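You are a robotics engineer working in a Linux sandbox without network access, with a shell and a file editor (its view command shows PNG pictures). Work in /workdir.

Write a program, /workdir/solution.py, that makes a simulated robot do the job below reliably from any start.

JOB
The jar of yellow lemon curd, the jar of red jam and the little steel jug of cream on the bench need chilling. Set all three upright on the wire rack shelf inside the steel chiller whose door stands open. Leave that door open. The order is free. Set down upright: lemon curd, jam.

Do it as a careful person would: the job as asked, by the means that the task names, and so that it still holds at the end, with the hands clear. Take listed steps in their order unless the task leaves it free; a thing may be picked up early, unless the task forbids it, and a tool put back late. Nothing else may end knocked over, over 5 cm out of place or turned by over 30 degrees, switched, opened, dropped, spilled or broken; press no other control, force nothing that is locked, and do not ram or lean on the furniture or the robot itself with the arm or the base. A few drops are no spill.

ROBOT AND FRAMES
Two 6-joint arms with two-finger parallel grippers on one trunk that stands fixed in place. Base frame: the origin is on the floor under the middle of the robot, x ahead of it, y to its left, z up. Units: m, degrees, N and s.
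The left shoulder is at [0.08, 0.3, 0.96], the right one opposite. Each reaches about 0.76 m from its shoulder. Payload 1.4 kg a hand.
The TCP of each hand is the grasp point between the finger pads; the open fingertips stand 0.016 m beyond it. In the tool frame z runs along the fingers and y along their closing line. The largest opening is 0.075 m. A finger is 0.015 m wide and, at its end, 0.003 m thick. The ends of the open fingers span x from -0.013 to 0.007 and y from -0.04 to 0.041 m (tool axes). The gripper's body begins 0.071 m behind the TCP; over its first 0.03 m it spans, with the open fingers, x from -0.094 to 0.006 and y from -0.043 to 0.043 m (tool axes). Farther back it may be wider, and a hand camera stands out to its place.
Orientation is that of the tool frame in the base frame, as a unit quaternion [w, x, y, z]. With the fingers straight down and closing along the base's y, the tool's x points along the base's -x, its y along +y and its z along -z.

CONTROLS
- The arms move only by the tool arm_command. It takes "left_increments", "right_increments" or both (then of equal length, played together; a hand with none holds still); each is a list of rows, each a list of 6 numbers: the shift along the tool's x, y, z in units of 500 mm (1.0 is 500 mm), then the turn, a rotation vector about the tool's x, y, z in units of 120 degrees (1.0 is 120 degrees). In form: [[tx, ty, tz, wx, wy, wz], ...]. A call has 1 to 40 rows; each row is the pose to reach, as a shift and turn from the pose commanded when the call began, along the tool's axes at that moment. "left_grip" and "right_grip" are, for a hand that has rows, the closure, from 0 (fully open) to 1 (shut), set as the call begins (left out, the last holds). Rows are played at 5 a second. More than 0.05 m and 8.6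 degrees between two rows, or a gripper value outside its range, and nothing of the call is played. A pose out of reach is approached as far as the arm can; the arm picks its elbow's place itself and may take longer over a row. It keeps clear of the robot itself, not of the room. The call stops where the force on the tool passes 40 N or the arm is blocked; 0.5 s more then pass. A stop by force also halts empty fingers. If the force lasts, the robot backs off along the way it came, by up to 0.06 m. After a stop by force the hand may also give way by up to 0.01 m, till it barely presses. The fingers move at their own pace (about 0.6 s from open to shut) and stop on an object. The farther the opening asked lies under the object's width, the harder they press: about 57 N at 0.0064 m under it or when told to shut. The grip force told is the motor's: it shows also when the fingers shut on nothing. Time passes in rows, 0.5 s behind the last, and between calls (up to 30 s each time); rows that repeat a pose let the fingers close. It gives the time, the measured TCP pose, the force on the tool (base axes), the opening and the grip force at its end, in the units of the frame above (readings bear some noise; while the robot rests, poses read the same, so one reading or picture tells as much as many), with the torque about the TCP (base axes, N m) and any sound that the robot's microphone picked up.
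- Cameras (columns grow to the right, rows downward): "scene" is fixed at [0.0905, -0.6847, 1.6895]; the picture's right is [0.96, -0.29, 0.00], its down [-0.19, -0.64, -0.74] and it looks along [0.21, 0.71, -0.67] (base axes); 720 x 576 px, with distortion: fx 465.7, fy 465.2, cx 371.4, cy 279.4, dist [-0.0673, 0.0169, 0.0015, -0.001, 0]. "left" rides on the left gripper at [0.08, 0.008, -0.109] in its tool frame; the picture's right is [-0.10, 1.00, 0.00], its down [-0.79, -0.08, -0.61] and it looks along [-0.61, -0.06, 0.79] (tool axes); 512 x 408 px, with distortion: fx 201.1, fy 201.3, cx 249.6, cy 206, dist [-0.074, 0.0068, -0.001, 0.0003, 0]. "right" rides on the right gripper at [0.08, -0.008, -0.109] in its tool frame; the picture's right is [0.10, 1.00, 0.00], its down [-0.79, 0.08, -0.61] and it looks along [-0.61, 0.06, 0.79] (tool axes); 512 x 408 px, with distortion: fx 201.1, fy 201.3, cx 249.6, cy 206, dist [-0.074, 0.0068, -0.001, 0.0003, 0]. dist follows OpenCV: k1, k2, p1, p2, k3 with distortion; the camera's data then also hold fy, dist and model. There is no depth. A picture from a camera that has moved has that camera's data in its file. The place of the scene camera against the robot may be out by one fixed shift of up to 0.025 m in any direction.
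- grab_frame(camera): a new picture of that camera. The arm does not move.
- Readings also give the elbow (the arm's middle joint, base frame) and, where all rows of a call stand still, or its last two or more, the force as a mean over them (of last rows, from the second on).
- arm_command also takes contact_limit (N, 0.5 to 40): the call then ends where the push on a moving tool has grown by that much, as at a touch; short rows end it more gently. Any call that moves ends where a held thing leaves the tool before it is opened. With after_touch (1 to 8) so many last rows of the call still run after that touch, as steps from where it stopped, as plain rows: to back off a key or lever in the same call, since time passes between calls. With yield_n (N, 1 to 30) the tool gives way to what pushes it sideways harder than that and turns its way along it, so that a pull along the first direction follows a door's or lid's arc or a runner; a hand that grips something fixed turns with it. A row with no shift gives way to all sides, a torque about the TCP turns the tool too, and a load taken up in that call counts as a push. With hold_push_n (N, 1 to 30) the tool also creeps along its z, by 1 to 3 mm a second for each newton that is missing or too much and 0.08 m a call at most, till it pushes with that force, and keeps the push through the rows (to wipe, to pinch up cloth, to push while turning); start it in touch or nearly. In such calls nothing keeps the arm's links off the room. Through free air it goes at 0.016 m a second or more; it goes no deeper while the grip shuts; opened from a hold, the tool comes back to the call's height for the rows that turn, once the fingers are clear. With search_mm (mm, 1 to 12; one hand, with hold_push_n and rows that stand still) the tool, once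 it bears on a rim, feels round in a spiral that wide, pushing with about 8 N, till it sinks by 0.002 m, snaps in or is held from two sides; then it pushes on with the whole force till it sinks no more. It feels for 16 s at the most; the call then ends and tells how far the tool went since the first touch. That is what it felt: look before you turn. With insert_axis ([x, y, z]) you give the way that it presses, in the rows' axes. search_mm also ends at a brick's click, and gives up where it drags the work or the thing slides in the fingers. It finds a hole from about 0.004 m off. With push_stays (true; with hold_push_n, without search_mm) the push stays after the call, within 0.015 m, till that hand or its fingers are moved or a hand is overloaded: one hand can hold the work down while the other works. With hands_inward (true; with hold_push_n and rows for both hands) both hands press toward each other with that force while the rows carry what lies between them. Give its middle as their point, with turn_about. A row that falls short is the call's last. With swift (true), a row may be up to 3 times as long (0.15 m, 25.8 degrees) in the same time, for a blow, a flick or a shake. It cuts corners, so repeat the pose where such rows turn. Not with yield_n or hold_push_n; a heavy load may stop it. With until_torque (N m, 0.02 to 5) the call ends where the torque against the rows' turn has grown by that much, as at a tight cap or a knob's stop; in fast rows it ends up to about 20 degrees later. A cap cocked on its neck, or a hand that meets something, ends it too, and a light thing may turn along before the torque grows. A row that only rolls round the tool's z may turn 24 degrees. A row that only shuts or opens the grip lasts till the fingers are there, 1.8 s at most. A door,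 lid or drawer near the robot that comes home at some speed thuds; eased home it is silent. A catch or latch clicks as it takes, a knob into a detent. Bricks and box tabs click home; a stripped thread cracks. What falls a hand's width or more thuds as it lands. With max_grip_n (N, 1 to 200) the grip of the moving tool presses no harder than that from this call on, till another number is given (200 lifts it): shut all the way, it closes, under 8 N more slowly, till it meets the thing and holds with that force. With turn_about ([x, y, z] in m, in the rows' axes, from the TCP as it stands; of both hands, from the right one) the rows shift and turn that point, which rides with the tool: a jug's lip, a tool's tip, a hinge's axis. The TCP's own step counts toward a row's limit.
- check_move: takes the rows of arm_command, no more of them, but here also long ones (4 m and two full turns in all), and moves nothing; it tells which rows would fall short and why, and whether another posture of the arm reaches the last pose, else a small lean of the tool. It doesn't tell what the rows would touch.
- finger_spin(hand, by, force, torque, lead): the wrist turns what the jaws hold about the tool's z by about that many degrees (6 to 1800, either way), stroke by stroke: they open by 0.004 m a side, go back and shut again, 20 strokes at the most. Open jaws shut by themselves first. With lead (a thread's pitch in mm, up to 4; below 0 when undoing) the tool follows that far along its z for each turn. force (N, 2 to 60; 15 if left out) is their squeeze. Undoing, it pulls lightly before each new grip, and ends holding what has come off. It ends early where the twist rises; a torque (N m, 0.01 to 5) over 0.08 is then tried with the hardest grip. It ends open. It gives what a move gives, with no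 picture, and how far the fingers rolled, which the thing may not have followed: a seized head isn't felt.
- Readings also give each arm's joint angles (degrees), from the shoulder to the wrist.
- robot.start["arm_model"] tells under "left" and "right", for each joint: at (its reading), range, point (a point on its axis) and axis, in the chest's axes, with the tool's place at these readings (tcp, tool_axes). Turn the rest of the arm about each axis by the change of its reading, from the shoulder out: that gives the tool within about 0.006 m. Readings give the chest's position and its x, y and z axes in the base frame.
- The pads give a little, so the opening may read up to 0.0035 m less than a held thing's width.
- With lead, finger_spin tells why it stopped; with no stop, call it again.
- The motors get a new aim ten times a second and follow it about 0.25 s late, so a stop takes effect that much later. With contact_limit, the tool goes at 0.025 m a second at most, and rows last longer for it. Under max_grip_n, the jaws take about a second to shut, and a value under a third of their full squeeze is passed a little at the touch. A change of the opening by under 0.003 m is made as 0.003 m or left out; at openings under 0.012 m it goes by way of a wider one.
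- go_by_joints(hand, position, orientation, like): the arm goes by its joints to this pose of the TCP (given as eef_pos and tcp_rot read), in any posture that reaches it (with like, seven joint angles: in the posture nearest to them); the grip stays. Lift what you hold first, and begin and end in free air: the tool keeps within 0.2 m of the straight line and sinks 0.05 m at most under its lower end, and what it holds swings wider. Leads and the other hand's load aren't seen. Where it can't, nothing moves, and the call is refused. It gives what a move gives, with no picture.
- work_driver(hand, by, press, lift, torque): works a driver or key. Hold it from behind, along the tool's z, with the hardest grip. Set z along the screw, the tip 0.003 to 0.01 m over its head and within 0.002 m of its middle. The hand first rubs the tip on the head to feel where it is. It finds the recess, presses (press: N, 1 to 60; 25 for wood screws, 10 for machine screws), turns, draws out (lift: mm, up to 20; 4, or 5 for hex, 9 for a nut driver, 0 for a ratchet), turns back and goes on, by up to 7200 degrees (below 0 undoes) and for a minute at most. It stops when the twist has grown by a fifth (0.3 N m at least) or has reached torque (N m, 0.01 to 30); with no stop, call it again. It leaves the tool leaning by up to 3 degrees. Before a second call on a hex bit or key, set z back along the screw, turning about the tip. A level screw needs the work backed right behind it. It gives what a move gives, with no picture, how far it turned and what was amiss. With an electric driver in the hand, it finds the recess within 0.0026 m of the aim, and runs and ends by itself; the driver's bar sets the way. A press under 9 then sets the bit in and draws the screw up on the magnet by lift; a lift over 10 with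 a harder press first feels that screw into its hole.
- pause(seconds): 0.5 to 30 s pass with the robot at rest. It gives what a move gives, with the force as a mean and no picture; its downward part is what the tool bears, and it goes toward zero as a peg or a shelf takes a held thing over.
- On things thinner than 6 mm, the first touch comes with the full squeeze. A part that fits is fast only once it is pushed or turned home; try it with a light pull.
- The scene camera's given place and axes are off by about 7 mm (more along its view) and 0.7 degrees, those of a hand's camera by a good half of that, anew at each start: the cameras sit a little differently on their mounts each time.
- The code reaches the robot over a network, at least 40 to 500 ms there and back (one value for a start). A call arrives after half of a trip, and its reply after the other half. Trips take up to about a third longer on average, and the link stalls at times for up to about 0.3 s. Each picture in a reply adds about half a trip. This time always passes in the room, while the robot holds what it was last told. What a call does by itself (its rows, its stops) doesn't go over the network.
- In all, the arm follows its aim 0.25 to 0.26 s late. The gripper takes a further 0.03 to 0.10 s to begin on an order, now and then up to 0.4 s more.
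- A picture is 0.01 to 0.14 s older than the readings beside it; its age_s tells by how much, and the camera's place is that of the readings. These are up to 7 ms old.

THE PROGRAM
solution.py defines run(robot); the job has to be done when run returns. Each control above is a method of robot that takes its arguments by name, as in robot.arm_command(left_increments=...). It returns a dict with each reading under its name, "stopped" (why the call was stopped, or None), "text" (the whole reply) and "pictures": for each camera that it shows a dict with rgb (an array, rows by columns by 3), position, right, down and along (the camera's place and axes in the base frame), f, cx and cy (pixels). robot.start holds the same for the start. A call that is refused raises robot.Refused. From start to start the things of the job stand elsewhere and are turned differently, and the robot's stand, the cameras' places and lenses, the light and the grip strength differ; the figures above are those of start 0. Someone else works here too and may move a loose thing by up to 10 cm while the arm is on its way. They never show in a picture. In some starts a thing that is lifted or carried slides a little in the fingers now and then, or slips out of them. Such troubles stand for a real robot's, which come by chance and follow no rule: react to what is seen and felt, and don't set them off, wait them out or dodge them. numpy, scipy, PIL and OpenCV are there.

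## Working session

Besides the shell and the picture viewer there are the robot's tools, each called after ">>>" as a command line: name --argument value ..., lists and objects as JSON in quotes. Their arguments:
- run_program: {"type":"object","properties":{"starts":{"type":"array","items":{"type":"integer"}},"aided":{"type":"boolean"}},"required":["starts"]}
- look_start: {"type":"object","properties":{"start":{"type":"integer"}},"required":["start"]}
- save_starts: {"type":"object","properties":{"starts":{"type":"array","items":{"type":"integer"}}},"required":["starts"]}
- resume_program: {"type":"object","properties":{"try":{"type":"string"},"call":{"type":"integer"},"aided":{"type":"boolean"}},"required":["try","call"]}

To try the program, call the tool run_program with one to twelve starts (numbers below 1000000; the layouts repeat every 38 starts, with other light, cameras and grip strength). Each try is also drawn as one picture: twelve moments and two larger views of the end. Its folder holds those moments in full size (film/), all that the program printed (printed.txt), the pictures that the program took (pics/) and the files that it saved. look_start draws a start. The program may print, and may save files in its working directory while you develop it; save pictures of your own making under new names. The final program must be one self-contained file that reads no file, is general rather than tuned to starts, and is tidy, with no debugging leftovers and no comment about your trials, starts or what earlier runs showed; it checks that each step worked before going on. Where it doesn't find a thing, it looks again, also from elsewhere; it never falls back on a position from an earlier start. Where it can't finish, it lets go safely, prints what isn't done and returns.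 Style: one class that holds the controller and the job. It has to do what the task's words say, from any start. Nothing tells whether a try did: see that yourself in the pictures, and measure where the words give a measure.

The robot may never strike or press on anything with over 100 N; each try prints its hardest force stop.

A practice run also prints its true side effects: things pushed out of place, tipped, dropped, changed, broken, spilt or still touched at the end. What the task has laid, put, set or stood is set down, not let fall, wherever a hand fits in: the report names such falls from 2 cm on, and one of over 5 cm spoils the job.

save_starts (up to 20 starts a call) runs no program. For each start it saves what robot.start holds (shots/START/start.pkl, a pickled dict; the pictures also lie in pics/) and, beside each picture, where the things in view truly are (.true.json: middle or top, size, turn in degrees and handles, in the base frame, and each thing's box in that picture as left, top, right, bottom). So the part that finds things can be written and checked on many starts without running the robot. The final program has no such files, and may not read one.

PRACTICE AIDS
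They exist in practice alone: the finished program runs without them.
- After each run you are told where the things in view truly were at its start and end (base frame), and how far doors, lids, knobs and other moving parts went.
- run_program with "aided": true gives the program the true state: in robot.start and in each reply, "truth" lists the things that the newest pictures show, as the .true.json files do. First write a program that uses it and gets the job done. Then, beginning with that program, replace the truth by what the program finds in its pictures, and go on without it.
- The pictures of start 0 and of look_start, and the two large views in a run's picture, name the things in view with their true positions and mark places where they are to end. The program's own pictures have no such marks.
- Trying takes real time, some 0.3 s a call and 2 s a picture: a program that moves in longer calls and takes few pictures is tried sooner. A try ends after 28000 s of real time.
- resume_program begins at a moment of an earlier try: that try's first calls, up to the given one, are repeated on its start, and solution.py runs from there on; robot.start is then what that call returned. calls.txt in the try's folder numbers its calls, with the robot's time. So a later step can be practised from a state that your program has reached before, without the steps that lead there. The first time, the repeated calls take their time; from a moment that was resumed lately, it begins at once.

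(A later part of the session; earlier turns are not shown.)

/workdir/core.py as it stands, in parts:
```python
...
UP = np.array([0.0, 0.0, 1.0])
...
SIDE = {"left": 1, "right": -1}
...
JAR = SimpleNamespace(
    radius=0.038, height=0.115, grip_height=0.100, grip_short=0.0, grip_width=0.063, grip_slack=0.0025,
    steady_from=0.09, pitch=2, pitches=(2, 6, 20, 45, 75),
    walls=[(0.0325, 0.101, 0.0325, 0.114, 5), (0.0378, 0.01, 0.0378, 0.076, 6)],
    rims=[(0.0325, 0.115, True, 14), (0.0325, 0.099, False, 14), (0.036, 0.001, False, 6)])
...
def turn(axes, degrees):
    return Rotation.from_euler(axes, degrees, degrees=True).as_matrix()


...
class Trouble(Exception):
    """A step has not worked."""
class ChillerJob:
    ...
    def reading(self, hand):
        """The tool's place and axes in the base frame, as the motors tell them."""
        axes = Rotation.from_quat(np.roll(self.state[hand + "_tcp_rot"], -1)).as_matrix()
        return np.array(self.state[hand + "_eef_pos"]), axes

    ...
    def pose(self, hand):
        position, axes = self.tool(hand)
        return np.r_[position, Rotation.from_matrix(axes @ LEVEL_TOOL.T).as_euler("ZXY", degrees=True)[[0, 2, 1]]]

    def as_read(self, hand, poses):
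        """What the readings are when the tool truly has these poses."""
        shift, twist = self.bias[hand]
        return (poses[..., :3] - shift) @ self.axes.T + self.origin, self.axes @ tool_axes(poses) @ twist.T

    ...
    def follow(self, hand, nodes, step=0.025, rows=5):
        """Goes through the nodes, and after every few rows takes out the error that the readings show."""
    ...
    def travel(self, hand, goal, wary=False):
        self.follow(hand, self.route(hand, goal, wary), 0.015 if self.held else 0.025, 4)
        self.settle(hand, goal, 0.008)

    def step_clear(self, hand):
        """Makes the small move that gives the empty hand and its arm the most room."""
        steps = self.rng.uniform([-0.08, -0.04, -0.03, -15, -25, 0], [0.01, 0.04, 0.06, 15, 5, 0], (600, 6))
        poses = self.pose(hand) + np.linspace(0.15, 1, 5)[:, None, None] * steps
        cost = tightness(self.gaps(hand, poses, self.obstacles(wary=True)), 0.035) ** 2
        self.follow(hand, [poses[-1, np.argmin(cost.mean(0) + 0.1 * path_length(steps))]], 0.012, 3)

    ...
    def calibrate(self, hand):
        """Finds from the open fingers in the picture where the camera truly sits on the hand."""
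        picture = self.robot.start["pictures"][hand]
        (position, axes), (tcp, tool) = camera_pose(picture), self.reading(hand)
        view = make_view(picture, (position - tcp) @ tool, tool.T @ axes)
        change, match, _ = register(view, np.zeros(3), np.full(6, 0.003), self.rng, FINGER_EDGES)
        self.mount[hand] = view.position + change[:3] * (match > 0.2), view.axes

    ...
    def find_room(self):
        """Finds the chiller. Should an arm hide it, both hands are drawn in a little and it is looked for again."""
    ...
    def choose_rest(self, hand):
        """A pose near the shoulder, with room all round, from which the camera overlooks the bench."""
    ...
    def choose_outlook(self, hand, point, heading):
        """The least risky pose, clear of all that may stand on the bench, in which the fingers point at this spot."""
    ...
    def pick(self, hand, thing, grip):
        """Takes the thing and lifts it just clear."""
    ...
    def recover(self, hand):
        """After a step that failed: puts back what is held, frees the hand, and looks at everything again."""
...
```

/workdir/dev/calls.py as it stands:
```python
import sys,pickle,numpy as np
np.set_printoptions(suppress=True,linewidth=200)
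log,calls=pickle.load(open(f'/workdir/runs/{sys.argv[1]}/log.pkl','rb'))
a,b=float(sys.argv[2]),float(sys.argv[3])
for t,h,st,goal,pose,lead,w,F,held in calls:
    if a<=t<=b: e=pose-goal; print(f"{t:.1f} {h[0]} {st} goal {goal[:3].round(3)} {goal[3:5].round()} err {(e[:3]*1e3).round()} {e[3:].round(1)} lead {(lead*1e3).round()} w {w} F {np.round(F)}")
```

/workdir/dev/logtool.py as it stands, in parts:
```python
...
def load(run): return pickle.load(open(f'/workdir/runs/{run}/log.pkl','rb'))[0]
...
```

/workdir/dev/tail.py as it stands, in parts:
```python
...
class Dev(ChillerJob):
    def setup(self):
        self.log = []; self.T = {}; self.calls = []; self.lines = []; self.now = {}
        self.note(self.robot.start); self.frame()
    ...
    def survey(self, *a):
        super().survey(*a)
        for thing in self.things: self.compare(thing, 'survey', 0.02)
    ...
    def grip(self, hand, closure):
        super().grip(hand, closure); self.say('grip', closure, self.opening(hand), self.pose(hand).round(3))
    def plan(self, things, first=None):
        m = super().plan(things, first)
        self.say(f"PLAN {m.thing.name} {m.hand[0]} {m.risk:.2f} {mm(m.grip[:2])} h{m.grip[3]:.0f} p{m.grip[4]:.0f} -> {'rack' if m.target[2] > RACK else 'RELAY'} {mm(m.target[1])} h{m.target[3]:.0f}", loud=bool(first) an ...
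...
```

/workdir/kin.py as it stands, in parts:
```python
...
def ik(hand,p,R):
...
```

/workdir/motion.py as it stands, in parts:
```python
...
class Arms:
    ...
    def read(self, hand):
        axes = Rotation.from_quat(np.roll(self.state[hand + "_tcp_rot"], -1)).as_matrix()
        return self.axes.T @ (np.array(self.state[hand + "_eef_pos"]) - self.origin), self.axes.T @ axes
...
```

```bash
cd /workdir && cat > /tmp/an1.py <<'E'
import sys,pickle,numpy as np
sys.path.insert(0,'/workdir')
from kin import ik
np.set_printoptions(suppress=True,linewidth=200,precision=1)
for run in ['017_start1','019_start1','019_start4','020_start1','020_start2']:
    rec=pickle.load(open(f'/workdir/runs/{run}/rec.pkl','rb'))
    if not rec: print(run,'empty'); continue
    h='left' if rec[0]['after'][0][1]>-0.0 else 'right'
    best=None
    for hh in ('left','right'):
        q=ik(hh,*rec[0]['after'])[0][0]; e=np.abs(q-np.delete(rec[0]['q1'],2)).max()
        if best is None or e<best[0]: best=(e,hh)
    h=best[1]
    L=np.array([ik(h,*r['aim1'])[0][0]-ik(h,*r['after'])[0][0] for r in rec]); S=np.array([bool(r['stopped']) for r in rec])
    print(run,h,len(rec),S.sum(),'q',np.array(rec[-1]['q1']))
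    print(' lag ok min',L[~S].min(0),'med',np.median(L[~S],0),'max',L[~S].max(0))
    print(' j4 sorted',np.sort(L[~S,3])[:12])
    for i in np.where(S)[0][:12]:
        pl=ik(h,*rec[i]['aim1'])[0][0]-ik(h,*rec[i]['before'])[0][0]
        print('  stop',i,rec[i]['tag'],'prev lag',L[i-1],'cmd-before',pl,len(rec[i]['rows']),round(rec[i]['dt'],2))
E
python /tmp/an1.py
```

```text
017_start1 left 5 1 q [ 25.2  -9.9   0.  118.7 -28.3 114.7   5.5]
 lag ok min [-0.1 -2.2 -2.4 -7.  -0.  -0.2] med [ 0.1 -2.1 -2.1 -6.5  0.1 -0.1] max [ 0.2 -2.  -2.  -6.4  0.2 -0. ]
 j4 sorted [-7.  -6.6 -6.5 -6.4]
  stop 4 home prev lag [ 0.2 -2.1 -2.4 -6.4 -0.  -0.2] cmd-before [ 0.3 -2.6 -6.4 -1.9 -0.2 -0.2] 1 1.4
019_start1 left 200 7 q [ 27.1 -10.5   0.  113.5 -14.2 116.6   5.7]
 lag ok min [-0.5 -2.6 -3.2 -8.1 -0.9 -0.8] med [ 0.1 -0.7 -1.9 -0.6  0.1 -0.1] max [0.8 1.4 0.1 1.6 1.  0.6]
 j4 sorted [-8.1 -7.9 -7.8 -7.8 -7.6 -7.6 -7.6 -7.6 -7.6 -7.5 -7.5 -7.5]
  stop 75 k3 prev lag [-0.3 -0.7 -2.8 -7.6  0.7  0.2] cmd-before [-0.5 -0.4 -3.4 -7.7  1.2  0.5] 1 1.5
  stop 91 home prev lag [ 0.2  0.8 -2.   0.3 -0.4 -0. ] cmd-before [-3.   0.2  1.3 -2.8  4.4  1.5] 1 1.5
  stop 110 home prev lag [-0.   0.5 -1.5 -1.2  0.3 -0.2] cmd-before [-0.5 -2.3  2.8 -2.2 -0.4 -0.3] 1 1.4
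  stop 150 k0 prev lag [ 0.1 -0.6 -0.8 -0.7 -0.2  0. ] cmd-before [ 0.   1.   0.1 -3.2 -0.1  0. ] 1 1.4
  stop 154 k1 prev lag [-0.1 -0.7 -1.9 -0.4  0.5 -0.1] cmd-before [ 0.  -0.7 -2.3  0.3  0.4 -0.9] 1 1.5
  stop 159 k3 prev lag [ 0.  -0.8 -2.1 -0.6  0.6  0. ] cmd-before [-0.  -1.2 -1.2 -1.6  0.5  0.2] 3 1.9
  stop 174 k2 prev lag [ 0.6 -0.4 -1.8 -0.9 -0.9 -0. ] cmd-before [-0.1 -1.4  3.9 -9.   0.1 -0.8] 3 1.8
019_start4 left 200 0 q [ 64.1  -0.6   0.  102.1  -4.7 137.2   5.9]
 lag ok min [-5.  -5.4 -1.1 -6.8  3.5 -0.9] med [-4.4 -4.2  0.1 -4.8  4.3  0.1] max [-3.9 -3.2  1.4 -3.4  5.5  1.2]
 j4 sorted [-6.8 -6.4 -6.2 -6.2 -6.2 -6.2 -6.2 -6.2 -6.2 -6.2 -6.1 -6. ]
020_start1 left 2 1 q [ 32.8   1.4   0.  118.6 -35.7 122.3   8.3]
 lag ok min [-0.1 -2.6 -2.3 -5.5  0.6 -0.2] med [-0.1 -2.6 -2.3 -5.5  0.6 -0.2] max [-0.1 -2.6 -2.3 -5.5  0.6 -0.2]
 j4 sorted [-5.5]
  stop 1 home prev lag [-0.1 -2.6 -2.3 -5.5  0.6 -0.2] cmd-before [-0.4 -4.2 -4.7 -2.3  0.8  0.2] 2 2.4
020_start2 left 200 0 q [ 46.5  -4.2   0.  106.5 -10.1 135.9   6.8]
 lag ok min [-0.3 -2.7 -2.9 -6.3 -0.7 -0.8] med [ 0.1 -1.6 -1.8 -5.5  0.2 -0.1] max [ 0.4 -0.6 -0.8 -4.5  0.9  0.4]
 j4 sorted [-6.3 -6.3 -6.2 -6.2 -6.2 -6.2 -6.2 -6.2 -6.1 -6.1 -6.1 -6.1]
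```

```bash
cd /workdir && cat > /tmp/an2.py <<'E'
import sys,pickle,numpy as np
sys.path.insert(0,'/workdir')
from kin import ik
np.set_printoptions(suppress=True,linewidth=200,precision=1)
for run in ['017_start1','019_start1','020_start1']:
    rec=pickle.load(open(f'/workdir/runs/{run}/rec.pkl','rb'))
    for i,r in enumerate(rec):
        if r['stopped']: print(run,i,r['stopped'][:150])
rec=pickle.load(open(f'/workdir/runs/019_start1/rec.pkl','rb'))
h='left'
for i in list(range(60,80)):
    r=rec[i]; print(i,r['tag'],len(r['rows']),round(r['dt'],2),'lag',ik(h,*r['aim1'])[0][0]-ik(h,*r['after'])[0][0],'moved',ik(h,*r['after'])[0][0]-ik(h,*r['before'])[0][0],round(np.linalg.norm(r['aim1'][0]-r['after'][0])*1e3),r['T'],bool(r['stopped']))
print(rec[75]['text'])
E
python /tmp/an2.py; grep -h blocked runs/01*/printed.txt | cut -c1-260 | head
```

```text
017_start1 4 stopped in row 1 (left hand): the held thing left the tool; the commanded pose is now the measured one
019_start1 75 stopped in row 1 (left hand): the arm was blocked; the commanded pose is now the measured one
019_start1 91 stopped in row 1 (left hand): the arm was blocked; the commanded pose is now the measured one
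019_start1 110 stopped in row 1 (left hand): the arm was blocked; the commanded pose is now the measured one
019_start1 150 stopped in row 1 (left hand): the arm was blocked; the commanded pose is now the measured one
019_start1 154 stopped in row 1 (left hand): the arm was blocked; the commanded pose is now the measured one
019_start1 159 stopped in row 3 (left hand): the arm was blocked; the commanded pose is now the measured one
019_start1 174 stopped in row 3 (left hand): the arm was blocked; the commanded pose is now the measured one
020_start1 1 stopped in row 2 (left hand): the held thing left the tool; the commanded pose is now the measured one
60 k1 1 1.0 lag [ 0.3 -1.  -2.8 -6.1 -0.1  0.5] moved [ 0.4 -0.1 -0.2  0.6 -1.6  0.3] 56 [-0.09, -0.1, 0.01] False
61 k2 1 1.3 lag [ 0.6 -1.1 -2.6 -7.2 -0.7 -0.1] moved [ 0.3  0.7 -0.1 -0.3 -2.1  0. ] 60 [-0.03, -0.08, 0.06] False
62 k1 3 1.3 lag [ 0.4 -1.1 -2.3 -7.8 -0.4  0.3] moved [ 0.   0.  -0.  -0.1 -0.2  1.5] 60 [-0.03, 0.05, 0.02] False
63 home 1 1.0 lag [ 0.4 -1.7 -1.6 -7.6  0.4 -0.2] moved [ 0.2  0.   0.  -0.8  1.1 -1.4] 58 [0.06, 0.08, -0.08] False
64 k1 1 0.9 lag [ 0.3 -2.1 -1.8 -7.3 -0.3 -0.5] moved [ 1.  -0.1  1.6 -2.  -1.9 -0.5] 62 [0.03, 0.08, 0.0] False
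65 k3 1 1.0 lag [ 0.1 -1.9 -2.4 -6.7  0.  -0.4] moved [-0.2  0.  -0.   0.2  0.5 -0.1] 63 [-0.03, -0.07, -0.03] False
66 k0 1 0.9 lag [ 0.  -2.2 -2.8 -6.6  0.1 -0.3] moved [-0.4 -0.  -0.6  1.2  0.3 -0. ] 68 [-0.05, -0.13, -0.06] False
67 k0 1 1.0 lag [ 0.5 -2.1 -1.3 -7.6 -0.3 -0.4] moved [ 0.6 -0.3  0.2 -0.3 -0.7 -0.1] 59 [0.04, -0.01, 0.04] False
68 k0 2 1.1 lag [ 0.1 -2.2 -1.2 -8.1 -0.3 -0.4] moved [ 1.2 -3.3  4.  -0.3 -0.8 -0.3] 60 [0.07, 0.06, 0.06] False
69 home 1 1.0 lag [-0.1 -0.9 -3.2 -6.6  0.2  0. ] moved [-2.1  1.7 -2.3 -0.2  2.9  0.7] 60 [0.0, 0.03, -0.02] False
70 k3 1 0.9 lag [ 0.1 -0.9 -3.1 -6.7  0.1 -0.2] moved [-0.1  0.1 -0.1 -0.2 -0.   0.2] 60 [-0.03, 0.0, -0.04] False
71 k1 2 1.2 lag [ 0.3 -1.1 -2.7 -6.7 -0.4 -0.2] moved [ 0.2  0.  -1.3  2.1 -0.5 -0.9] 58 [-0.02, -0.06, 0.0] False
72 k0 3 1.3 lag [ 0.2 -2.1 -2.5 -6.5 -0.2 -0.3] moved [ 0.6 -0.  -0.5  1.3 -0.7 -0.1] 64 [-0.04, -0.09, 0.05] False
73 k0 2 1.5 lag [ 0.1 -1.7 -2.7 -6.6 -0.1 -0.2] moved [ 1.7 -0.1  0.1  0.  -1.7 -0.4] 63 [-0.04, -0.09, 0.03] False
74 home 1 0.9 lag [-0.3 -0.7 -2.8 -7.6  0.7  0.2] moved [-2.4  0.3 -0.1 -0.7  2.6  1.3] 60 [0.0, 0.08, -0.07] False
75 k3 1 1.5 lag [ -0.4  -2.1  -4.1 -14.1   0.8   0.2] moved [-0.1  1.7  0.7  6.4  0.3  0.4] 106 [-0.02, -0.05, 0.02] True
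76 home 1 0.9 lag [-0.  -0.4 -0.4 -0.5  0.2  0.1] moved [-0.1 -0.1  0.1 -2.7  0.  -0.4] 8 [0.02, 0.06, -0.09] False
77 home 1 1.1 lag [-0.  -0.7 -0.9 -0.   0.3 -0. ] moved [-0.1 -0.1 -0.1 -3.4  0.1  0.1] 13 [0.0, 0.11, -0.13] False
78 home 1 0.9 lag [ 0.1 -0.7 -1.7 -0.9  0.1 -0. ] moved [-0.2 -0.5 -0.1 -0.2  0.4 -0.2] 23 [0.02, -0.01, -0.08] False
79 k0 3 1.4 lag [ 0.5 -0.6 -1.6 -0.2 -0.4 -0. ] moved [ 0.3 -0.2 -0.8  0.2 -0.2 -0. ] 19 [-0.04, -0.15, 0.02] False
02, 0.0001, 0.9601]
chest axes: [[1.0, 0.0, -0.0001], [0.0, 1.0, 0.0], [0.0001, 0.0, 1.0]]
stops so far: 1
stopped in row 1 (left hand): the arm was blocked; the commanded pose is now the measured one
  TEXT 148.9 stopped in row 4 (left hand): the arm was blocked; the commanded pose is now the measured one [ -0.096  -0.21    1.118 -15.123  13.26    0.289] ['stopped in row 4 (left hand): the arm was blocked; the commanded pose is now the measured one']
FAILED the left arm was stopped: stopped in row 4 (left hand): the arm was blocked; the commanded pose is now the measured one 148.9 e: [0.1, 2.1, -0.5]
stopped in row 4 (left hand): the arm was blocked; the commanded pose is now the measured one
RuntimeError: the left arm was stopped: stopped in row 4 (left hand): the arm was blocked; the commanded pose is now the measured one
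  TEXT 61.0 stopped in row 1 (left hand): the arm was blocked; the commanded pose is now the measured one [ -0.066  -0.368   1.006 -12.419   3.539   1.829] ['stopped in row 1 (left hand): the arm was blocked; the commanded pose is now the measured one']
FAILED the left arm was stopped: stopped in row 1 (left hand): the arm was blocked; the commanded pose is now the measured one 61.0 
stopped in row 1 (left hand): the arm was blocked; the commanded pose is now the measured one
RuntimeError: the left arm was stopped: stopped in row 1 (left hand): the arm was blocked; the commanded pose is now the measured one
all dt 1.4 d [ -2.   3. -12.] [61.3, 39.0, 0.0, 83.7, -28.1, 138.6, 7.2] [-1.3, 0.5, -1.7] stopped in row 1 (left hand): the arm was blocked;
stopped in row 1 (left hand): the arm was blocked; the commanded pose is now the measured one
```

```bash
cd /workdir && cat > dev/exp3.py <<'E'


def ikj(hand,p,R):
    Z=UP; W=p-0.1666*R[:,2]-0.0435*R[:,0]; B=np.array([0.06,0.3*SIDE[hand],0.96])
    a=np.arctan2(W[1]-B[1],W[0]-B[0]); e=np.array([np.cos(a),np.sin(a),0]); n=np.cross(Z,e)
    z=R[:,2]; s=np.arctan2(z@e,z[2])%(2*np.pi); j5=np.arcsin(z@n)
    l4=np.sin(s)*e+np.cos(s)*Z; ax5=np.cross(n,l4)
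    j6=np.arctan2(np.cross(ax5,R[:,0])@z,ax5@R[:,0])
    S=B+0.02*e; J4=W-0.0739*l4; d=J4-S; r=d@e; h=d[2]; D=np.hypot(r,h)
    b=np.arccos(np.clip((D*D-.264**2-.2522**2)/(2*.264*.2522),-1,1))
    j2=np.arctan2(r,h)-np.arctan2(.2522*np.sin(b),.264+.2522*np.cos(b)); j3=b+np.radians(13.76)
    return np.degrees([a,j2,j3,s-j2-j3,j5,j6]),J4,n
def run(robot):
    np.set_printoptions(suppress=True, linewidth=200)
    job = Dev(robot); job.setup()
    for hand in SIDE: job.calibrate(hand)
    job.find_room()
    for hand in SIDE:
        job.rest[hand] = job.choose_rest(hand); job.step_clear(hand); job.travel(hand, job.rest[hand])
    job.survey((0.01, 0.045))
    rec=[]
    def lag(h): return ikj(h,*job.aim[h])[0]-ikj(h,*job.reading(h))[0]
    def go(h, targets, tag):
        aim,ax=job.aim[h]; before=job.reading(h); t0=job.state['time_s']
        rows=[np.r_[(p-aim)@ax/0.5, Rotation.from_matrix(ax.T@R).as_rotvec(degrees=True)/120].tolist() for p,R in targets]
        job.state=robot.arm_command(**{h+'_increments':rows}); job.aim[h]=targets[-1]; job.eased[h]=False
        st=job.state['stopped']; qb=ikj(h,*before)[0]
        rec.append(dict(tag=tag,n=len(rows),cmd=ikj(h,*targets[-1])[0]-qb,moved=ikj(h,*job.reading(h))[0]-qb,q=qb,stopped=st,dt=job.state['time_s']-t0))
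        if st:
            job.aim[h]=before
            if 'left the tool' in st: job.held=None; raise Trouble('slip')
        return st
    def j4(h,d,roll=0):
        p,R=job.aim[h]; _,J,n=ikj(h,p,R); S=Rotation.from_rotvec(n*d,degrees=True).as_matrix()
        return J+S@(p-J), S@R@turn('z',roll)
    try:
      for attempt in range(4):
       try:
        jars=[t for t in job.things if t.shape is JAR and t.foot is not None]
        m=job.plan(jars); h=job.busy=m.hand
        job.travel(h, job.choose_outlook(h, m.thing.foot + 0.07 * UP, m.grip[3])[1], wary=True); job.survey(); m=job.plan(jars,m.thing)
        job.pick(h,m.thing,m.grip)
        home=np.r_[-0.085,m.grip[1],1.085,m.grip[3],2,0]
        for k,(n,roll) in enumerate([(1,0),(3,0),(1,1.5),(3,0),(1,0.6),(1,0)]):
            for _ in range(8):
                m.thing.stalls=0; wag=ikj(h,*job.reading(h))[0][4]; home[3]=np.clip(job.pose(h)[3]-wag,-20,20)
                job.follow(h,[home],0.015)
                if abs(job.pose(h)[2]-home[2])<0.01: break
            go(h,[j4(h,3.0)],'down'); out=f'{m.thing.name} n{n} roll{roll} wag {wag:.0f} low {lag(h)[3]:.2f}:'
            for i in range(20):
                st=go(h,[j4(h,-0.2,roll*(-1)**i*(2 if i else 1))]*n,'step'); r=rec[-1]
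                if st: out+=f" STOP at {r['cmd'].round(2)} dt {r['dt']:.1f} {st[:16]}"; break
                if r['moved'][3]<-0.12 and i>3: out+=f" moves at {lag(h).round(2)}"; break
            print(out)
        break
       except Trouble as e:
        print('trouble',str(e)[:60]); job.recover(h)
    finally:
        pickle.dump(rec, open('rec.pkl', 'wb'))
E
cat core.py dev/tail.py dev/exp3.py > solution.py
```

```text
(no output)
```

>>> run_program --starts '[1,7]' --aided true

```text
start 1: the program ran to its end; ended at 157 s after 101 calls; force stops 0; side effects: preserve is still touched; picture: runs/023_start1/film.png
truly, at the start (base frame, m): little milk jug middle [0.508, -0.013, 0.93], turned 41.0 degrees; lemon curd jar middle [0.51, 0.17, 0.957], turned 59.0 degrees; strawberry jam jar middle [0.544, -0.117, 0.957], turned 165.0 degrees; small dough roll tray middle [0.5, -0.293, 0.906], turned -90.0 degrees; right dough roll middle [0.5, -0.343, 0.92], turned 90.0 degrees; left dough roll middle [0.5, -0.243, 0.92], turned 90.0 degrees; spare lids drawer middle [0.624, 0.33, 0.711], slid to 0.0 (shut 0.0, open 0.42); blast chiller door middle [0.296, 0.569, 1.105], turned to 90.0 degrees (shut 0.0, open 100.0); dough prover door middle [0.598, -0.251, 1.106], turned to 0.0 degrees (shut 0.0, open 100.0); water jug middle [0.536, -0.597, 0.965], turned -130.0 degrees; prover water dish middle [0.69, -0.34, 0.968], turned 90.0 degrees; bulk cupboard left door middle [0.478, -0.208, 0.501], turned to 0.0 degrees (shut 0.0, open 100.0)
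truly, at the end (base frame, m): little milk jug middle [0.508, -0.013, 0.93], turned 41.0 degrees; blast chiller shelf top [0.75, 0.34, 1.06], turned 90.0 degrees; lemon curd jar middle [0.473, 0.174, 0.981], turned 48.0 degrees; strawberry jam jar middle [0.544, -0.117, 0.957], turned 165.0 degrees; left dough roll middle [0.5, -0.243, 0.92], turned 90.0 degrees; small dough roll tray middle [0.5, -0.293, 0.906], turned -90.0 degrees; right dough roll middle [0.5, -0.343, 0.92], turned 90.0 degrees; blast chiller switch middle [0.575, 0.17, 1.346], turned to 0.0 degrees (shut 0.0, open 24.0); dough prover door middle [0.598, -0.251, 1.106], turned to 0.0 degrees (shut 0.0, open 100.0); spare lids drawer middle [0.624, 0.33, 0.711], slid to 0.0 (shut 0.0, open 0.42); blast chiller door middle [0.296, 0.569, 1.105], turned to 90.0 degrees (shut 0.0, open 100.0)
truly, parts that move: spare lids drawer slides from 0 (shut) to 420 (open) mm: 0 at the start, 0 to 0 on the way, 0 at the end; blast chiller door turns from 0 (shut) to 100 (open) degrees: 90 at the start, 90 to 90 on the way, 90 at the end; dough prover door turns from 0 (shut) to 100 (open) degrees: 0 at the start, 0 to 0 on the way, 0 at the end; bulk cupboard left door turns from 0 (shut) to 100 (open) degrees: 0 at the start, 0 to 0 on the way, 0 at the end; blast chiller switch turns from 0 (shut) to 24 (open) degrees: 0 at the start, 0 to 0 on the way, 0 at the end
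lemon curd n1 roll0 wag 24 low -6.33: moves at [ 0.17 -2.11 -2.31 -7.25 -0.25 -0.3 ]
88 TEXT end stopped in row 4 (left hand): the arm was blocked; the commanded pose  [-0.094 -0.17   1.037] []
lemon curd n3 roll0 wag -3 low -7.50: STOP at [ 0.29 -2.2  -1.65 -8.94  1.5  -1.73] dt 1.8 stopped in row 3
106 TEXT end stopped in row 5 (left hand): the arm was blocked; the commanded pose  [-0.098 -0.166  1.015] []
110 TEXT end stopped in row 3 (left hand): the arm was blocked; the commanded pose  [-0.093 -0.166  1.035] []
112 TEXT end stopped in row 5 (left hand): the arm was blocked; the commanded pose  [-0.096 -0.166  1.019] []
lemon curd n1 roll1.5 wag -0 low -7.20: STOP at [-0.31 -3.19 -3.35 -7.99  0.33  2.54] dt 1.6 stopped in row 1
124 TEXT end stopped in row 3 (left hand): the arm was blocked; the commanded pose  [-0.094 -0.168  1.034] []
lemon curd n3 roll0 wag -0 low -6.10: STOP at [ 0.04 -2.29 -2.55 -7.93  0.36 -0.17] dt 1.8 stopped in row 3
lemon curd n1 roll0.6 wag 0 low -5.75: moves at [ 0.24 -1.93 -2.28 -6.98 -0.35 -0.57]
lemon curd n1 roll0 wag 0 low -5.20: STOP at [ 0.15 -1.64 -2.44 -6.63  0.   -0.02] dt 1.5 stopped in row 1

start 7: the program ran to its end; ended at 195 s after 113 calls; force stops 0; side effects: preserve is still touched; picture: runs/023_start7/film.png
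truly, at the start (base frame, m): little milk jug middle [0.518, 0.098, 0.93], turned -113.0 degrees; lemon curd jar middle [0.539, 0.218, 0.957], turned -72.0 degrees; strawberry jam jar middle [0.527, -0.034, 0.957], turned 0.0 degrees; small dough roll tray middle [0.5, -0.2, 0.906], turned -90.0 degrees; left dough roll middle [0.5, -0.15, 0.92], turned 90.0 degrees; spare lids drawer middle [0.624, 0.33, 0.711], slid to 0.0 (shut 0.0, open 0.42); blast chiller door middle [0.296, 0.569, 1.105], turned to 90.0 degrees (shut 0.0, open 100.0); dough prover door middle [0.598, -0.251, 1.106], turned to 0.0 degrees (shut 0.0, open 100.0); water jug middle [0.536, -0.597, 0.965], turned -130.0 degrees; bulk cupboard left door middle [0.478, -0.208, 0.501], turned to 0.0 degrees (shut 0.0, open 100.0)
truly, at the end (base frame, m): little milk jug middle [0.518, 0.098, 0.93], turned -113.0 degrees; blast chiller shelf top [0.75, 0.34, 1.06], turned 90.0 degrees; lemon curd jar middle [0.49, 0.218, 1.028], turned -89.0 degrees; strawberry jam jar middle [0.542, -0.007, 0.957], turned 0.0 degrees; blast chiller switch middle [0.575, 0.17, 1.346], turned to 0.0 degrees (shut 0.0, open 24.0); right dough roll middle [0.5, -0.25, 0.92], turned 90.0 degrees; small dough roll tray middle [0.5, -0.2, 0.906], turned -90.0 degrees; left dough roll middle [0.5, -0.15, 0.92], turned 90.0 degrees; dough prover door middle [0.598, -0.251, 1.106], turned to 0.0 degrees (shut 0.0, open 100.0); spare lids drawer middle [0.624, 0.33, 0.711], slid to 0.0 (shut 0.0, open 0.42); blast chiller door middle [0.296, 0.569, 1.105], turned to 90.0 degrees (shut 0.0, open 100.0)
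truly, parts that move: spare lids drawer slides from 0 (shut) to 420 (open) mm: 0 at the start, 0 to 0 on the way, 0 at the end; blast chiller door turns from 0 (shut) to 100 (open) degrees: 90 at the start, 90 to 90 on the way, 90 at the end; dough prover door turns from 0 (shut) to 100 (open) degrees: 0 at the start, 0 to 0 on the way, 0 at the end; bulk cupboard left door turns from 0 (shut) to 100 (open) degrees: 0 at the start, 0 to 0 on the way, 0 at the end; blast chiller switch turns from 0 (shut) to 24 (open) degrees: 0 at the start, 0 to 0 on the way, 0 at the end
60 close jam (-13 -26 1)  
trouble the jam is no longer where it was
lemon curd n1 roll0 wag 23 low -6.62: moves at [ 0.19 -2.02 -1.66 -7.51 -0.44 -0.15]
lemon curd n3 roll0 wag -9 low -6.57: moves at [-0.16 -1.69 -1.9  -7.03  0.16  0.37]
lemon curd n1 roll1.5 wag 5 low -6.67: moves at [ 0.16 -1.5  -2.02 -7.38 -0.07 -0.16]
lemon curd n3 roll0 wag -4 low -5.99: moves at [-0.3  -1.36 -2.08 -7.43  0.39  0.25]
lemon curd n1 roll0.6 wag 2 low -6.81: moves at [ 0.23 -1.24 -2.22 -7.55 -0.21 -0.04]
lemon curd n1 roll0 wag -1 low -6.56: moves at [ 0.07 -1.17 -2.26 -6.93  0.03  0.18]
```

```bash
cd /workdir && python dev/calls.py 022_start1 68 100 | cut -c1-150; cat > /tmp/an3.py <<'E'
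import sys,pickle,numpy as np
sys.path.insert(0,'/workdir')
from kin import ik
from scipy.spatial.transform import Rotation as R
np.set_printoptions(suppress=True,linewidth=200,precision=2)
rec=pickle.load(open(f'/workdir/runs/019_start1/rec.pkl','rb'))
h='left'; M=[]
for i in range(76):
    r=rec[i]; ref=r['before'] if r['stopped'] else r['after']
    l=ik(h,*r['aim1'])[0][0]-ik(h,*ref)[0][0]
    M.append([np.abs(l).max(),np.linalg.norm(l),np.abs(l).sum(),np.linalg.norm(r['aim1'][0]-ref[0])*1e3,np.degrees(R.from_matrix(r['aim1'][1].T@ref[1]).magnitude())])
M=np.array(M); print('stop',M[-1]); print(np.sort(M[:-1],0)[-8:])
E
python /tmp/an3.py
```

```text
68.8 l pick goal [-0.068 -0.17   1.019] [0. 2.] err [  1.  -2. -13.] [-0.2  1.9  0.5] lead [ 2. -0.  2.] w 0.063 F [ 1. -1. -4.]
70.2 l pick goal [-0.068 -0.17   1.019] [0. 2.] err [ -1.   0. -12.] [-0.5  2.6  0.9] lead [-11.   1.   1.] w 0.063 F [-2. -2. -4.]
71.5 l pick goal [-0.068 -0.17   1.019] [0. 2.] err [ -2.  -0. -12.] [-0.4  2.3  0.9] lead [-23.  -1.   2.] w 0.063 F [ 2.  0. -3.]
72.8 l pick goal [-0.068 -0.17   1.019] [0. 2.] err [ -2.   1. -11.] [0.2 2.1 0.9] lead [-35.  -1.   2.] w 0.063 F [ 2. -1. -4.]
74.2 l pick goal [-0.068 -0.17   1.019] [0. 2.] err [-1.  2. -8.] [0.1 1.5 0.9] lead [-47.  -2.   3.] w 0.063 F [ 2. -2. -6.]
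75.3 l pick goal [-0.068 -0.17   1.019] [0. 2.] err [-1.  1. -4.] [0.3 0.5 0.4] lead [-55.  -5.   3.] w 0.063 F [ 2. -1. -6.]
77.1 l pick goal [-0.078 -0.17   1.034] [0. 2.] err [ 1. -0. -1.] [-0.1 -0.1 -0. ] lead [-59.  -6.   3.] w 0.063 F [  3.  -2. -10.]
78.9 l put goal [-0.075 -0.121  1.057] [-0.  2.] err [-1.  1. -7.] [ 0.7  1.2 -0.9] lead [-60.  -6.   3.] w 0.063 F [ 1.  0. -8.]
80.6 l put goal [-0.072 -0.072  1.081] [-0.  2.] err [ 2. -2. -1.] [-0.1  0.4 -2. ] lead [-66.  -9.   2.] w 0.063 F [ 1.  0. -8.]
82.4 l put goal [-0.07  -0.023  1.104] [-0.  2.] err [ 1. -2. -1.] [-0.2  0.2 -2.3] lead [-67.  -9.  -0.] w 0.063 F [-2. -1. -9.]
84.1 l put goal [-0.068  0.027  1.128] [-0.  2.] err [-2. -3.  8.] [-0.3 -1.7 -1.8] lead [-67. -10.  -2.] w 0.063 F [-4. -2. -8.]
85.9 l put goal [-0.065  0.076  1.152] [-0.  2.] err [ 2. -1.  2.] [-0.3 -0.6 -1.2] lead [-59.  -7.   2.] w 0.063 F [-3. -2. -9.]
87.6 l put goal [-0.063  0.125  1.176] [0. 2.] err [ 3. -0.  3.] [-0.1 -1.1 -1.1] lead [-57.  -7.   0.] w 0.063 F [-3. -3. -8.]
89.8 l put goal [-0.043  0.125  1.179] [-0.  1.] err [-1.  1. -2.] [-0.2  0.6  0. ] lead [-53.  -8.  -2.] w 0.063 F [ -7.  -2. -10.]
91.4 l put goal [-0.026  0.125  1.179] [-0.  1.] err [ 0. -1. -2.] [-0.2  0.3  0.2] lead [-55.  -9.  -1.] w 0.063 F [-4. -2. -7.]
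92.9 l put goal [-0.008  0.125  1.179] [-0.  1.] err [-0.  0. -1.] [-0.1  0.3  0.1] lead [-58.  -8.  -1.] w 0.063 F [-4. -2. -7.]
94.5 l put goal [0.009 0.125 1.179] [-0.  1.] err [ 0.  1. -0.] [-0.1  0.1  0.3] lead [-59.  -9.  -1.] w 0.063 F [-6. -3. -9.]
96.0 l put goal [0.026 0.125 1.178] [-0.  2.] err [ 1.  0. -1.] [0.2 0.2 0.1] lead [-59.  -9.  -1.] w 0.063 F [-5. -3. -8.]
97.5 l put goal [0.043 0.125 1.178] [-0.  2.] err [ 0. -0. -0.] [ 0.1 -0.2  0.4] lead [-61.  -9.  -2.] w 0.063 F [-4. -1. -7.]
99.1 l put goal [0.061 0.125 1.178] [-0.  2.] err [ 1.  2. -0.] [0.  0.  0.2] lead [-61.  -8.  -2.] w 0.063 F [-2. -1. -7.]
stop [ 7.69  8.53 13.63 62.09 11.27]
[[ 7.58  8.05 12.38 63.41 11.44]
 [ 7.61  8.06 12.39 63.87 11.44]
 [ 7.64  8.08 12.4  64.81 11.44]
 [ 7.65  8.18 12.54 65.08 11.53]
 [ 7.79  8.24 12.61 65.28 11.56]
 [ 7.81  8.24 12.67 65.92 11.63]
 [ 7.92  8.38 12.7  66.86 11.74]
 [ 8.09  8.49 13.12 67.95 11.75]]
```

```bash
cd /workdir && python - <<'E'
s=open('dev/exp3.py').read()
head=s[:s.index('def run(robot)')]
body='''
def fk(hand,q):
    a,j2,j3,j4,j5,j6=np.radians(q); Z=UP; e=np.array([np.cos(a),np.sin(a),0]); n=np.cross(Z,e); al=lambda t:np.sin(t)*e+np.cos(t)*Z
    S=np.array([0.06,0.3*SIDE[hand],0.96])+0.02*e; J4=S+.264*al(j2)+.2522*al(j2+j3-np.radians(13.76)); l4=al(j2+j3+j4); W=J4+0.0739*l4
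    z=np.cos(j5)*l4+np.sin(j5)*n; ax5=np.cross(n,l4); x=np.cos(j6)*ax5+np.sin(j6)*np.cross(z,ax5); R=np.stack([x,np.cross(z,x),z],1)
    return W+0.1666*z+0.0435*x,R
def run(robot):
    np.set_printoptions(suppress=True, linewidth=200)
    job = Dev(robot); job.setup()
    for hand in SIDE: job.calibrate(hand)
    job.find_room()
    for hand in SIDE:
        job.rest[hand] = job.choose_rest(hand); job.step_clear(hand); job.travel(hand, job.rest[hand])
    job.survey((0.01, 0.045))
    rec=[]; rng=np.random.default_rng(0)
    Q=lambda h: ikj(h,*job.reading(h))[0]
    def go(h, qs, tag):
        aim,ax=job.aim[h]; qb=Q(h); t0=job.state['time_s']; targets=[fk(h,q) for q in qs]
        rows=[np.r_[(p-aim)@ax/0.5, Rotation.from_matrix(ax.T@R).as_rotvec(degrees=True)/120].tolist() for p,R in targets]
        job.state=robot.arm_command(**{h+'_increments':rows}); job.aim[h]=targets[-1]; job.eased[h]=False
        st=job.state['stopped']
        rec.append(dict(tag=tag,n=len(rows),cmd=qs[-1],qb=qb,qa=Q(h),stopped=st,dt=job.state['time_s']-t0))
        if st and 'left the tool' in st: job.held=None; job.aim[h]=job.reading(h); raise Trouble('slip')
        return st
    def sync(h,q):
        p,R=fk(h,q); t0=job.state['time_s']
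        job.state=robot.go_by_joints(hand=h,position=p.tolist(),orientation=np.roll(Rotation.from_matrix(R).as_quat(),1).tolist()); job.aim[h]=(p,R); job.eased[h]=False
        rec.append(dict(tag='sync',n=0,cmd=q,qb=q,qa=Q(h),stopped=job.state['stopped'],dt=job.state['time_s']-t0,text=job.state['text']))
    try:
      for attempt in range(5):
       try:
        jars=[t for t in job.things if t.name=='jam']
        m=job.plan(jars); h=job.busy=m.hand
        job.travel(h, job.choose_outlook(h, m.thing.foot + 0.07 * UP, m.grip[3])[1], wary=True); job.survey(); m=job.plan(jars,m.thing)
        job.pick(h,m.thing,m.grip)
        for heading in (0,-19,-35):
            home=np.r_[-0.085,m.grip[1],1.09,heading,2,0]
            qd=ikj(h,*job.as_read(h,home))[0]; low=np.array([0,-1.2,-1.3,-5.8,0,0]); up=np.array([0,-2,-2.5,-2.5,0,0])
            q0=ikj(h,*job.aim[h])[0]; base=qd+low
            if go(h,list(np.linspace(q0,base+up,8)[1:])+[base+up,base,base],'move'): sync(h,base)
            for i in range(25):
                if go(h,[base+up,base+up,base,base],'reset'): sync(h,base); continue
                probe=base+rng.uniform([-.5,-1.5,-2,-1.3,-.5,-.5],[.5,0,0,0,.5,.5])
                if go(h,[probe],'probe'): sync(h,base)
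        break
       except Trouble as e:
        print('trouble',str(e)[:60]); job.recover(h)
    finally:
        pickle.dump(rec, open('rec.pkl', 'wb')); print([(t,sum(r['tag']==t for r in rec),sum(r['tag']==t and bool(r['stopped']) for r in rec)) for t in ('move','reset','probe','sync')])
'''
open('dev/exp4.py','w').write(head+body)
E
cat core.py dev/tail.py dev/exp4.py > solution.py; python - <<'E'
import sys; sys.path.insert(0,'/workdir')
from solution import *
q=np.array([20,-10,110,-20,25,6.]); print(ikj('left',*fk('left',q))[0])
E
```

```text
[ 20. -10. 110. -20.  25.   6.]
```

>>> run_program --starts '[1]' --aided true

```text
start 1: the program crashed; ended at 199 s after 135 calls; force stops 0; side effects: preserve is still touched; picture: runs/024_start1/film.png
truly, at the start (base frame, m): little milk jug middle [0.508, -0.013, 0.93], turned 41.0 degrees; lemon curd jar middle [0.51, 0.17, 0.957], turned 59.0 degrees; strawberry jam jar middle [0.544, -0.117, 0.957], turned 165.0 degrees; small dough roll tray middle [0.5, -0.293, 0.906], turned -90.0 degrees; right dough roll middle [0.5, -0.343, 0.92], turned 90.0 degrees; left dough roll middle [0.5, -0.243, 0.92], turned 90.0 degrees; spare lids drawer middle [0.624, 0.33, 0.711], slid to 0.0 (shut 0.0, open 0.42); blast chiller door middle [0.296, 0.569, 1.105], turned to 90.0 degrees (shut 0.0, open 100.0); dough prover door middle [0.598, -0.251, 1.106], turned to 0.0 degrees (shut 0.0, open 100.0); water jug middle [0.536, -0.597, 0.965], turned -130.0 degrees; prover water dish middle [0.69, -0.34, 0.968], turned 90.0 degrees; bulk cupboard left door middle [0.478, -0.208, 0.501], turned to 0.0 degrees (shut 0.0, open 100.0)
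truly, at the end (base frame, m): little milk jug middle [0.508, -0.013, 0.93], turned 41.0 degrees; blast chiller shelf top [0.75, 0.34, 1.06], turned 90.0 degrees; lemon curd jar middle [0.51, 0.17, 0.957], turned 59.0 degrees; strawberry jam jar middle [0.496, -0.114, 1.048], turned 168.0 degrees; dough prover door middle [0.598, -0.251, 1.106], turned to 0.0 degrees (shut 0.0, open 100.0); left dough roll middle [0.5, -0.243, 0.92], turned 90.0 degrees; small dough roll tray middle [0.5, -0.293, 0.906], turned -90.0 degrees; right dough roll middle [0.5, -0.343, 0.92], turned 90.0 degrees; prover water dish middle [0.69, -0.34, 0.968], turned 90.0 degrees; blast chiller switch middle [0.575, 0.17, 1.346], turned to 0.0 degrees (shut 0.0, open 24.0); dough prover switch middle [0.605, -0.41, 1.346], turned to 0.0 degrees (shut 0.0, open 24.0)
truly, parts that move: spare lids drawer slides from 0 (shut) to 420 (open) mm: 0 at the start, 0 to 0 on the way, 0 at the end; blast chiller door turns from 0 (shut) to 100 (open) degrees: 90 at the start, 90 to 90 on the way, 90 at the end; dough prover door turns from 0 (shut) to 100 (open) degrees: 0 at the start, 0 to 0 on the way, 0 at the end; bulk cupboard left door turns from 0 (shut) to 100 (open) degrees: 0 at the start, 0 to 0 on the way, 0 at the end; blast chiller switch turns from 0 (shut) to 24 (open) degrees: 0 at the start, 0 to 0 on the way, 0 at the end; dough prover switch turns from 0 (shut) to 24 (open) degrees: 0 at the start, 0 to 0 on the way, 0 at the end
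80 TEXT pick stopped in row 4 (left hand): the held thing left the tool; the comman [-0.043 -0.454  1.089] []
trouble the jam slipped out of the fingers
[('move', 1, 0), ('reset', 25, 0), ('probe', 25, 0), ('sync', 0, 0)]
Traceback (most recent call last):
  File "solution.py", line 1242, in run
    if go(h,list(np.linspace(q0,base+up,8)[1:])+[base+up,base,base],'move'): sync(h,base)
       ~~^^^^^^^^^^^^^^^^^^^^^^^^^^^^^^^^^^^^^^^^^^^^^^^^^^^^^^^^^^^^^^^^^^
  File "solution.py", line 1222, in go
    job.state=robot.arm_command(**{h+'_increments':rows}); job.aim[h]=targets[-1]; job.eased[h]=False
              ~~~~~~~~~~~~~~~~~^^^^^^^^^^^^^^^^^^^^^^^^^^
Refused: row 9 steps farther than a row can; nothing moved
```

```bash
cd /workdir && cat > /tmp/an4.py <<'E'
import sys,pickle,numpy as np
np.set_printoptions(suppress=True,linewidth=200,precision=1)
rec=pickle.load(open(f'/workdir/runs/{sys.argv[1]}/rec.pkl','rb'))
for r in rec[int(sys.argv[2]):int(sys.argv[3])]:
    if r['tag']!='reset' or r['stopped']: print(r['tag'],'wag %.0f'%r['qb'][4],'cmd-before',r['cmd']-r['qb'],'%.1f'%np.linalg.norm(r['cmd']-r['qb']),'lag after',r['cmd']-r['qa'],'%.1f'%np.linalg.norm(r['cmd']-r['qa']),'STOP' if r['stopped'] else '')
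E
python /tmp/an4.py 024_start1 0 40
```

```text
move wag 51 cmd-before [-3.9 -9.6  2.5 -7.3  4.6  4.8] 14.5 lag after [-0.1 -1.4 -1.5 -4.8  0.4  0.2] 5.2 
probe wag 56 cmd-before [ 0.1 -2.5 -3.1 -6.5  0.6  0.7] 7.7 lag after [ 0.  -2.5 -2.8 -5.1  0.3 -0. ] 6.3 
probe wag 56 cmd-before [ 0.1 -1.9 -1.5 -5.   0.3 -0.3] 5.5 lag after [ 0.1 -1.9 -1.4 -5.8  0.3  0.1] 6.3 
probe wag 56 cmd-before [ 0.4 -3.  -1.4 -6.1  0.3  0.1] 7.0 lag after [ 0.2 -2.9 -1.5 -5.4  0.3 -0.1] 6.3 
probe wag 56 cmd-before [-0.3 -2.3 -3.1 -6.2  0.3  0.3] 7.3 lag after [-0.2 -2.2 -2.3 -5.7  0.2  0.2] 6.6 
probe wag 56 cmd-before [ 0.  -2.3 -0.9 -4.4  0.4  0. ] 5.1 lag after [ 0.  -2.3 -0.6 -4.9  0.1  0. ] 5.4 
probe wag 56 cmd-before [-0.  -2.2 -3.1 -5.   0.4  0. ] 6.3 lag after [-0.1 -2.1 -2.  -5.2  0.3 -0.1] 5.9 
probe wag 56 cmd-before [-0.  -1.6 -1.7 -5.4  0.4  0.1] 5.9 lag after [ 0.  -1.6 -1.7 -5.4  0.3  0. ] 5.9 
probe wag 56 cmd-before [ 0.2 -2.4 -2.1 -5.  -0.2  0. ] 5.9 lag after [-0.  -2.3 -1.9 -5.3  0.1 -0.1] 6.1 
probe wag 56 cmd-before [-0.4 -1.6 -1.6 -6.   0.6 -0.3] 6.5 lag after [-0.2 -1.6 -1.5 -6.1  0.3  0.3] 6.5 
probe wag 56 cmd-before [-0.1 -2.7 -2.6 -5.  -0.5 -0.2] 6.2 lag after [ 0.1 -2.5 -2.5 -5.1 -0.1  0.1] 6.2 
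probe wag 56 cmd-before [-0.1 -2.6 -2.4 -5.4  0.   0.3] 6.4 lag after [ 0.  -2.5 -1.7 -5.7  0.   0.3] 6.5 
probe wag 56 cmd-before [-0.1 -1.7 -2.  -5.7  0.2  0.5] 6.3 lag after [-0.1 -1.8 -1.7 -5.7  0.   0.3] 6.2 
probe wag 56 cmd-before [-0.  -1.7 -2.1 -5.6  0.2  0.6] 6.2 lag after [ 0.  -1.7 -2.  -5.2  0.2  0.4] 5.8 
probe wag 56 cmd-before [ 0.6 -2.4 -1.8 -5.3  0.1  0.1] 6.1 lag after [ 0.4 -2.4 -1.7 -5.3  0.1 -0. ] 6.1 
probe wag 56 cmd-before [ 0.  -1.7 -2.2 -4.7 -0.3  0.3] 5.5 lag after [-0.  -1.7 -2.1 -5.2 -0.2  0.3] 5.9 
probe wag 56 cmd-before [ 0.4 -1.3 -3.2 -5.3  0.8  0.7] 6.5 lag after [ 0.3 -1.4 -2.5 -5.   0.5  0.1] 5.8 
probe wag 56 cmd-before [-0.3 -1.3 -2.1 -4.5  0.1 -0.4] 5.2 lag after [-0.2 -1.4 -2.1 -4.7  0.  -0.3] 5.3 
probe wag 55 cmd-before [ 0.2 -1.4 -2.7 -5.   0.5  0.5] 5.9 lag after [-0.1 -1.4 -2.4 -5.3  0.6  0.4] 6.0 
probe wag 56 cmd-before [-0.5 -1.8 -2.4 -5.8  0.4 -0.2] 6.6 lag after [-0.1 -1.8 -2.4 -4.8  0.4 -0.4] 5.6 
```

```bash
cd /workdir && python - <<'E'
s=open('dev/exp4.py').read()
s=s.replace("def go(h, qs, tag):","def go(h, qs, tag, **kw):").replace("{h+'_increments':rows})","{h+'_increments':rows},**kw)")
a=s.index("        for heading in (0,-19,-35):"); b=s.index("        break\n       except")
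s=s[:a]+'''        home=np.r_[-0.1,m.grip[1],1.085,-33,2,0]; job.follow(h,[home],0.01)
        qd=ikj(h,*job.as_read(h,home))[0]; print('wag',qd[4]); base=qd+np.array([0,-1.8,-2,-7,0,0]); up=np.array([0,-0.3,-0.5,-1.5,0,0])
        for mode,kw in dict(joints=None,plain={},touch=dict(contact_limit=40),give=dict(yield_n=30),swift=dict(swift=True),torque=dict(until_torque=5)).items():
            for i in range(6):
                if kw is None: sync(h,base+up*(i%3)); continue
                sync(h,base)
                for k in (1,2):
                    if go(h,[base+up*(k-1+t) for t in (.33,.67,1)],mode,**kw): break
'''+s[b:]
s=s.replace("('move','reset','probe','sync')","('plain','touch','give','swift','torque','sync')")
open('dev/exp5.py','w').write(s)
E
cat core.py dev/tail.py dev/exp5.py > solution.py
```

```text
(no output)
```

>>> run_program --starts '[1]' --aided true

```text
start 1: the program ran to its end; ended at 214 s after 134 calls; force stops 0; side effects: preserve is still touched; picture: runs/025_start1/film.png
truly, at the start (base frame, m): little milk jug middle [0.508, -0.013, 0.93], turned 41.0 degrees; lemon curd jar middle [0.51, 0.17, 0.957], turned 59.0 degrees; strawberry jam jar middle [0.544, -0.117, 0.957], turned 165.0 degrees; small dough roll tray middle [0.5, -0.293, 0.906], turned -90.0 degrees; right dough roll middle [0.5, -0.343, 0.92], turned 90.0 degrees; left dough roll middle [0.5, -0.243, 0.92], turned 90.0 degrees; spare lids drawer middle [0.624, 0.33, 0.711], slid to 0.0 (shut 0.0, open 0.42); blast chiller door middle [0.296, 0.569, 1.105], turned to 90.0 degrees (shut 0.0, open 100.0); dough prover door middle [0.598, -0.251, 1.106], turned to 0.0 degrees (shut 0.0, open 100.0); water jug middle [0.536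, -0.597, 0.965], turned -130.0 degrees; prover water dish middle [0.69, -0.34, 0.968], turned 90.0 degrees; bulk cupboard left door middle [0.478, -0.208, 0.501], turned to 0.0 degrees (shut 0.0, open 100.0)
truly, at the end (base frame, m): little milk jug middle [0.508, -0.013, 0.93], turned 41.0 degrees; blast chiller shelf top [0.75, 0.34, 1.06], turned 90.0 degrees; lemon curd jar middle [0.51, 0.17, 0.957], turned 59.0 degrees; strawberry jam jar middle [0.472, -0.127, 0.962], turned 138.0 degrees; left dough roll middle [0.5, -0.243, 0.92], turned 90.0 degrees; dough prover door middle [0.598, -0.251, 1.106], turned to 0.0 degrees (shut 0.0, open 100.0); small dough roll tray middle [0.5, -0.293, 0.906], turned -90.0 degrees; right dough roll middle [0.5, -0.343, 0.92], turned 90.0 degrees; prover water dish middle [0.69, -0.34, 0.968], turned 90.0 degrees; dough prover switch middle [0.605, -0.41, 1.346], turned to 0.0 degrees (shut 0.0, open 24.0)
truly, parts that move: spare lids drawer slides from 0 (shut) to 420 (open) mm: 0 at the start, 0 to 0 on the way, 0 at the end; blast chiller door turns from 0 (shut) to 100 (open) degrees: 90 at the start, 90 to 90 on the way, 90 at the end; dough prover door turns from 0 (shut) to 100 (open) degrees: 0 at the start, 0 to 0 on the way, 0 at the end; bulk cupboard left door turns from 0 (shut) to 100 (open) degrees: 0 at the start, 0 to 0 on the way, 0 at the end; blast chiller switch turns from 0 (shut) to 24 (open) degrees: 0 at the start, 0 to 0 on the way, 0 at the end; dough prover switch turns from 0 (shut) to 24 (open) degrees: 0 at the start, 0 to 0 on the way, 0 at the end
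58 close jam (44 21 1)  
trouble the jam is no longer where it was
120 TEXT end stopped in row 6 (left hand): the arm was blocked; the commanded pose  [-0.101 -0.472  1.019] []
122 TEXT end stopped in row 5 (left hand): the arm was blocked; the commanded pose  [-0.106 -0.47   1.01 ] []
wag 17.089668163059617
[('plain', 6, 6), ('touch', 6, 6), ('give', 6, 6), ('swift', 6, 6), ('torque', 6, 6), ('sync', 36, 0)]
```

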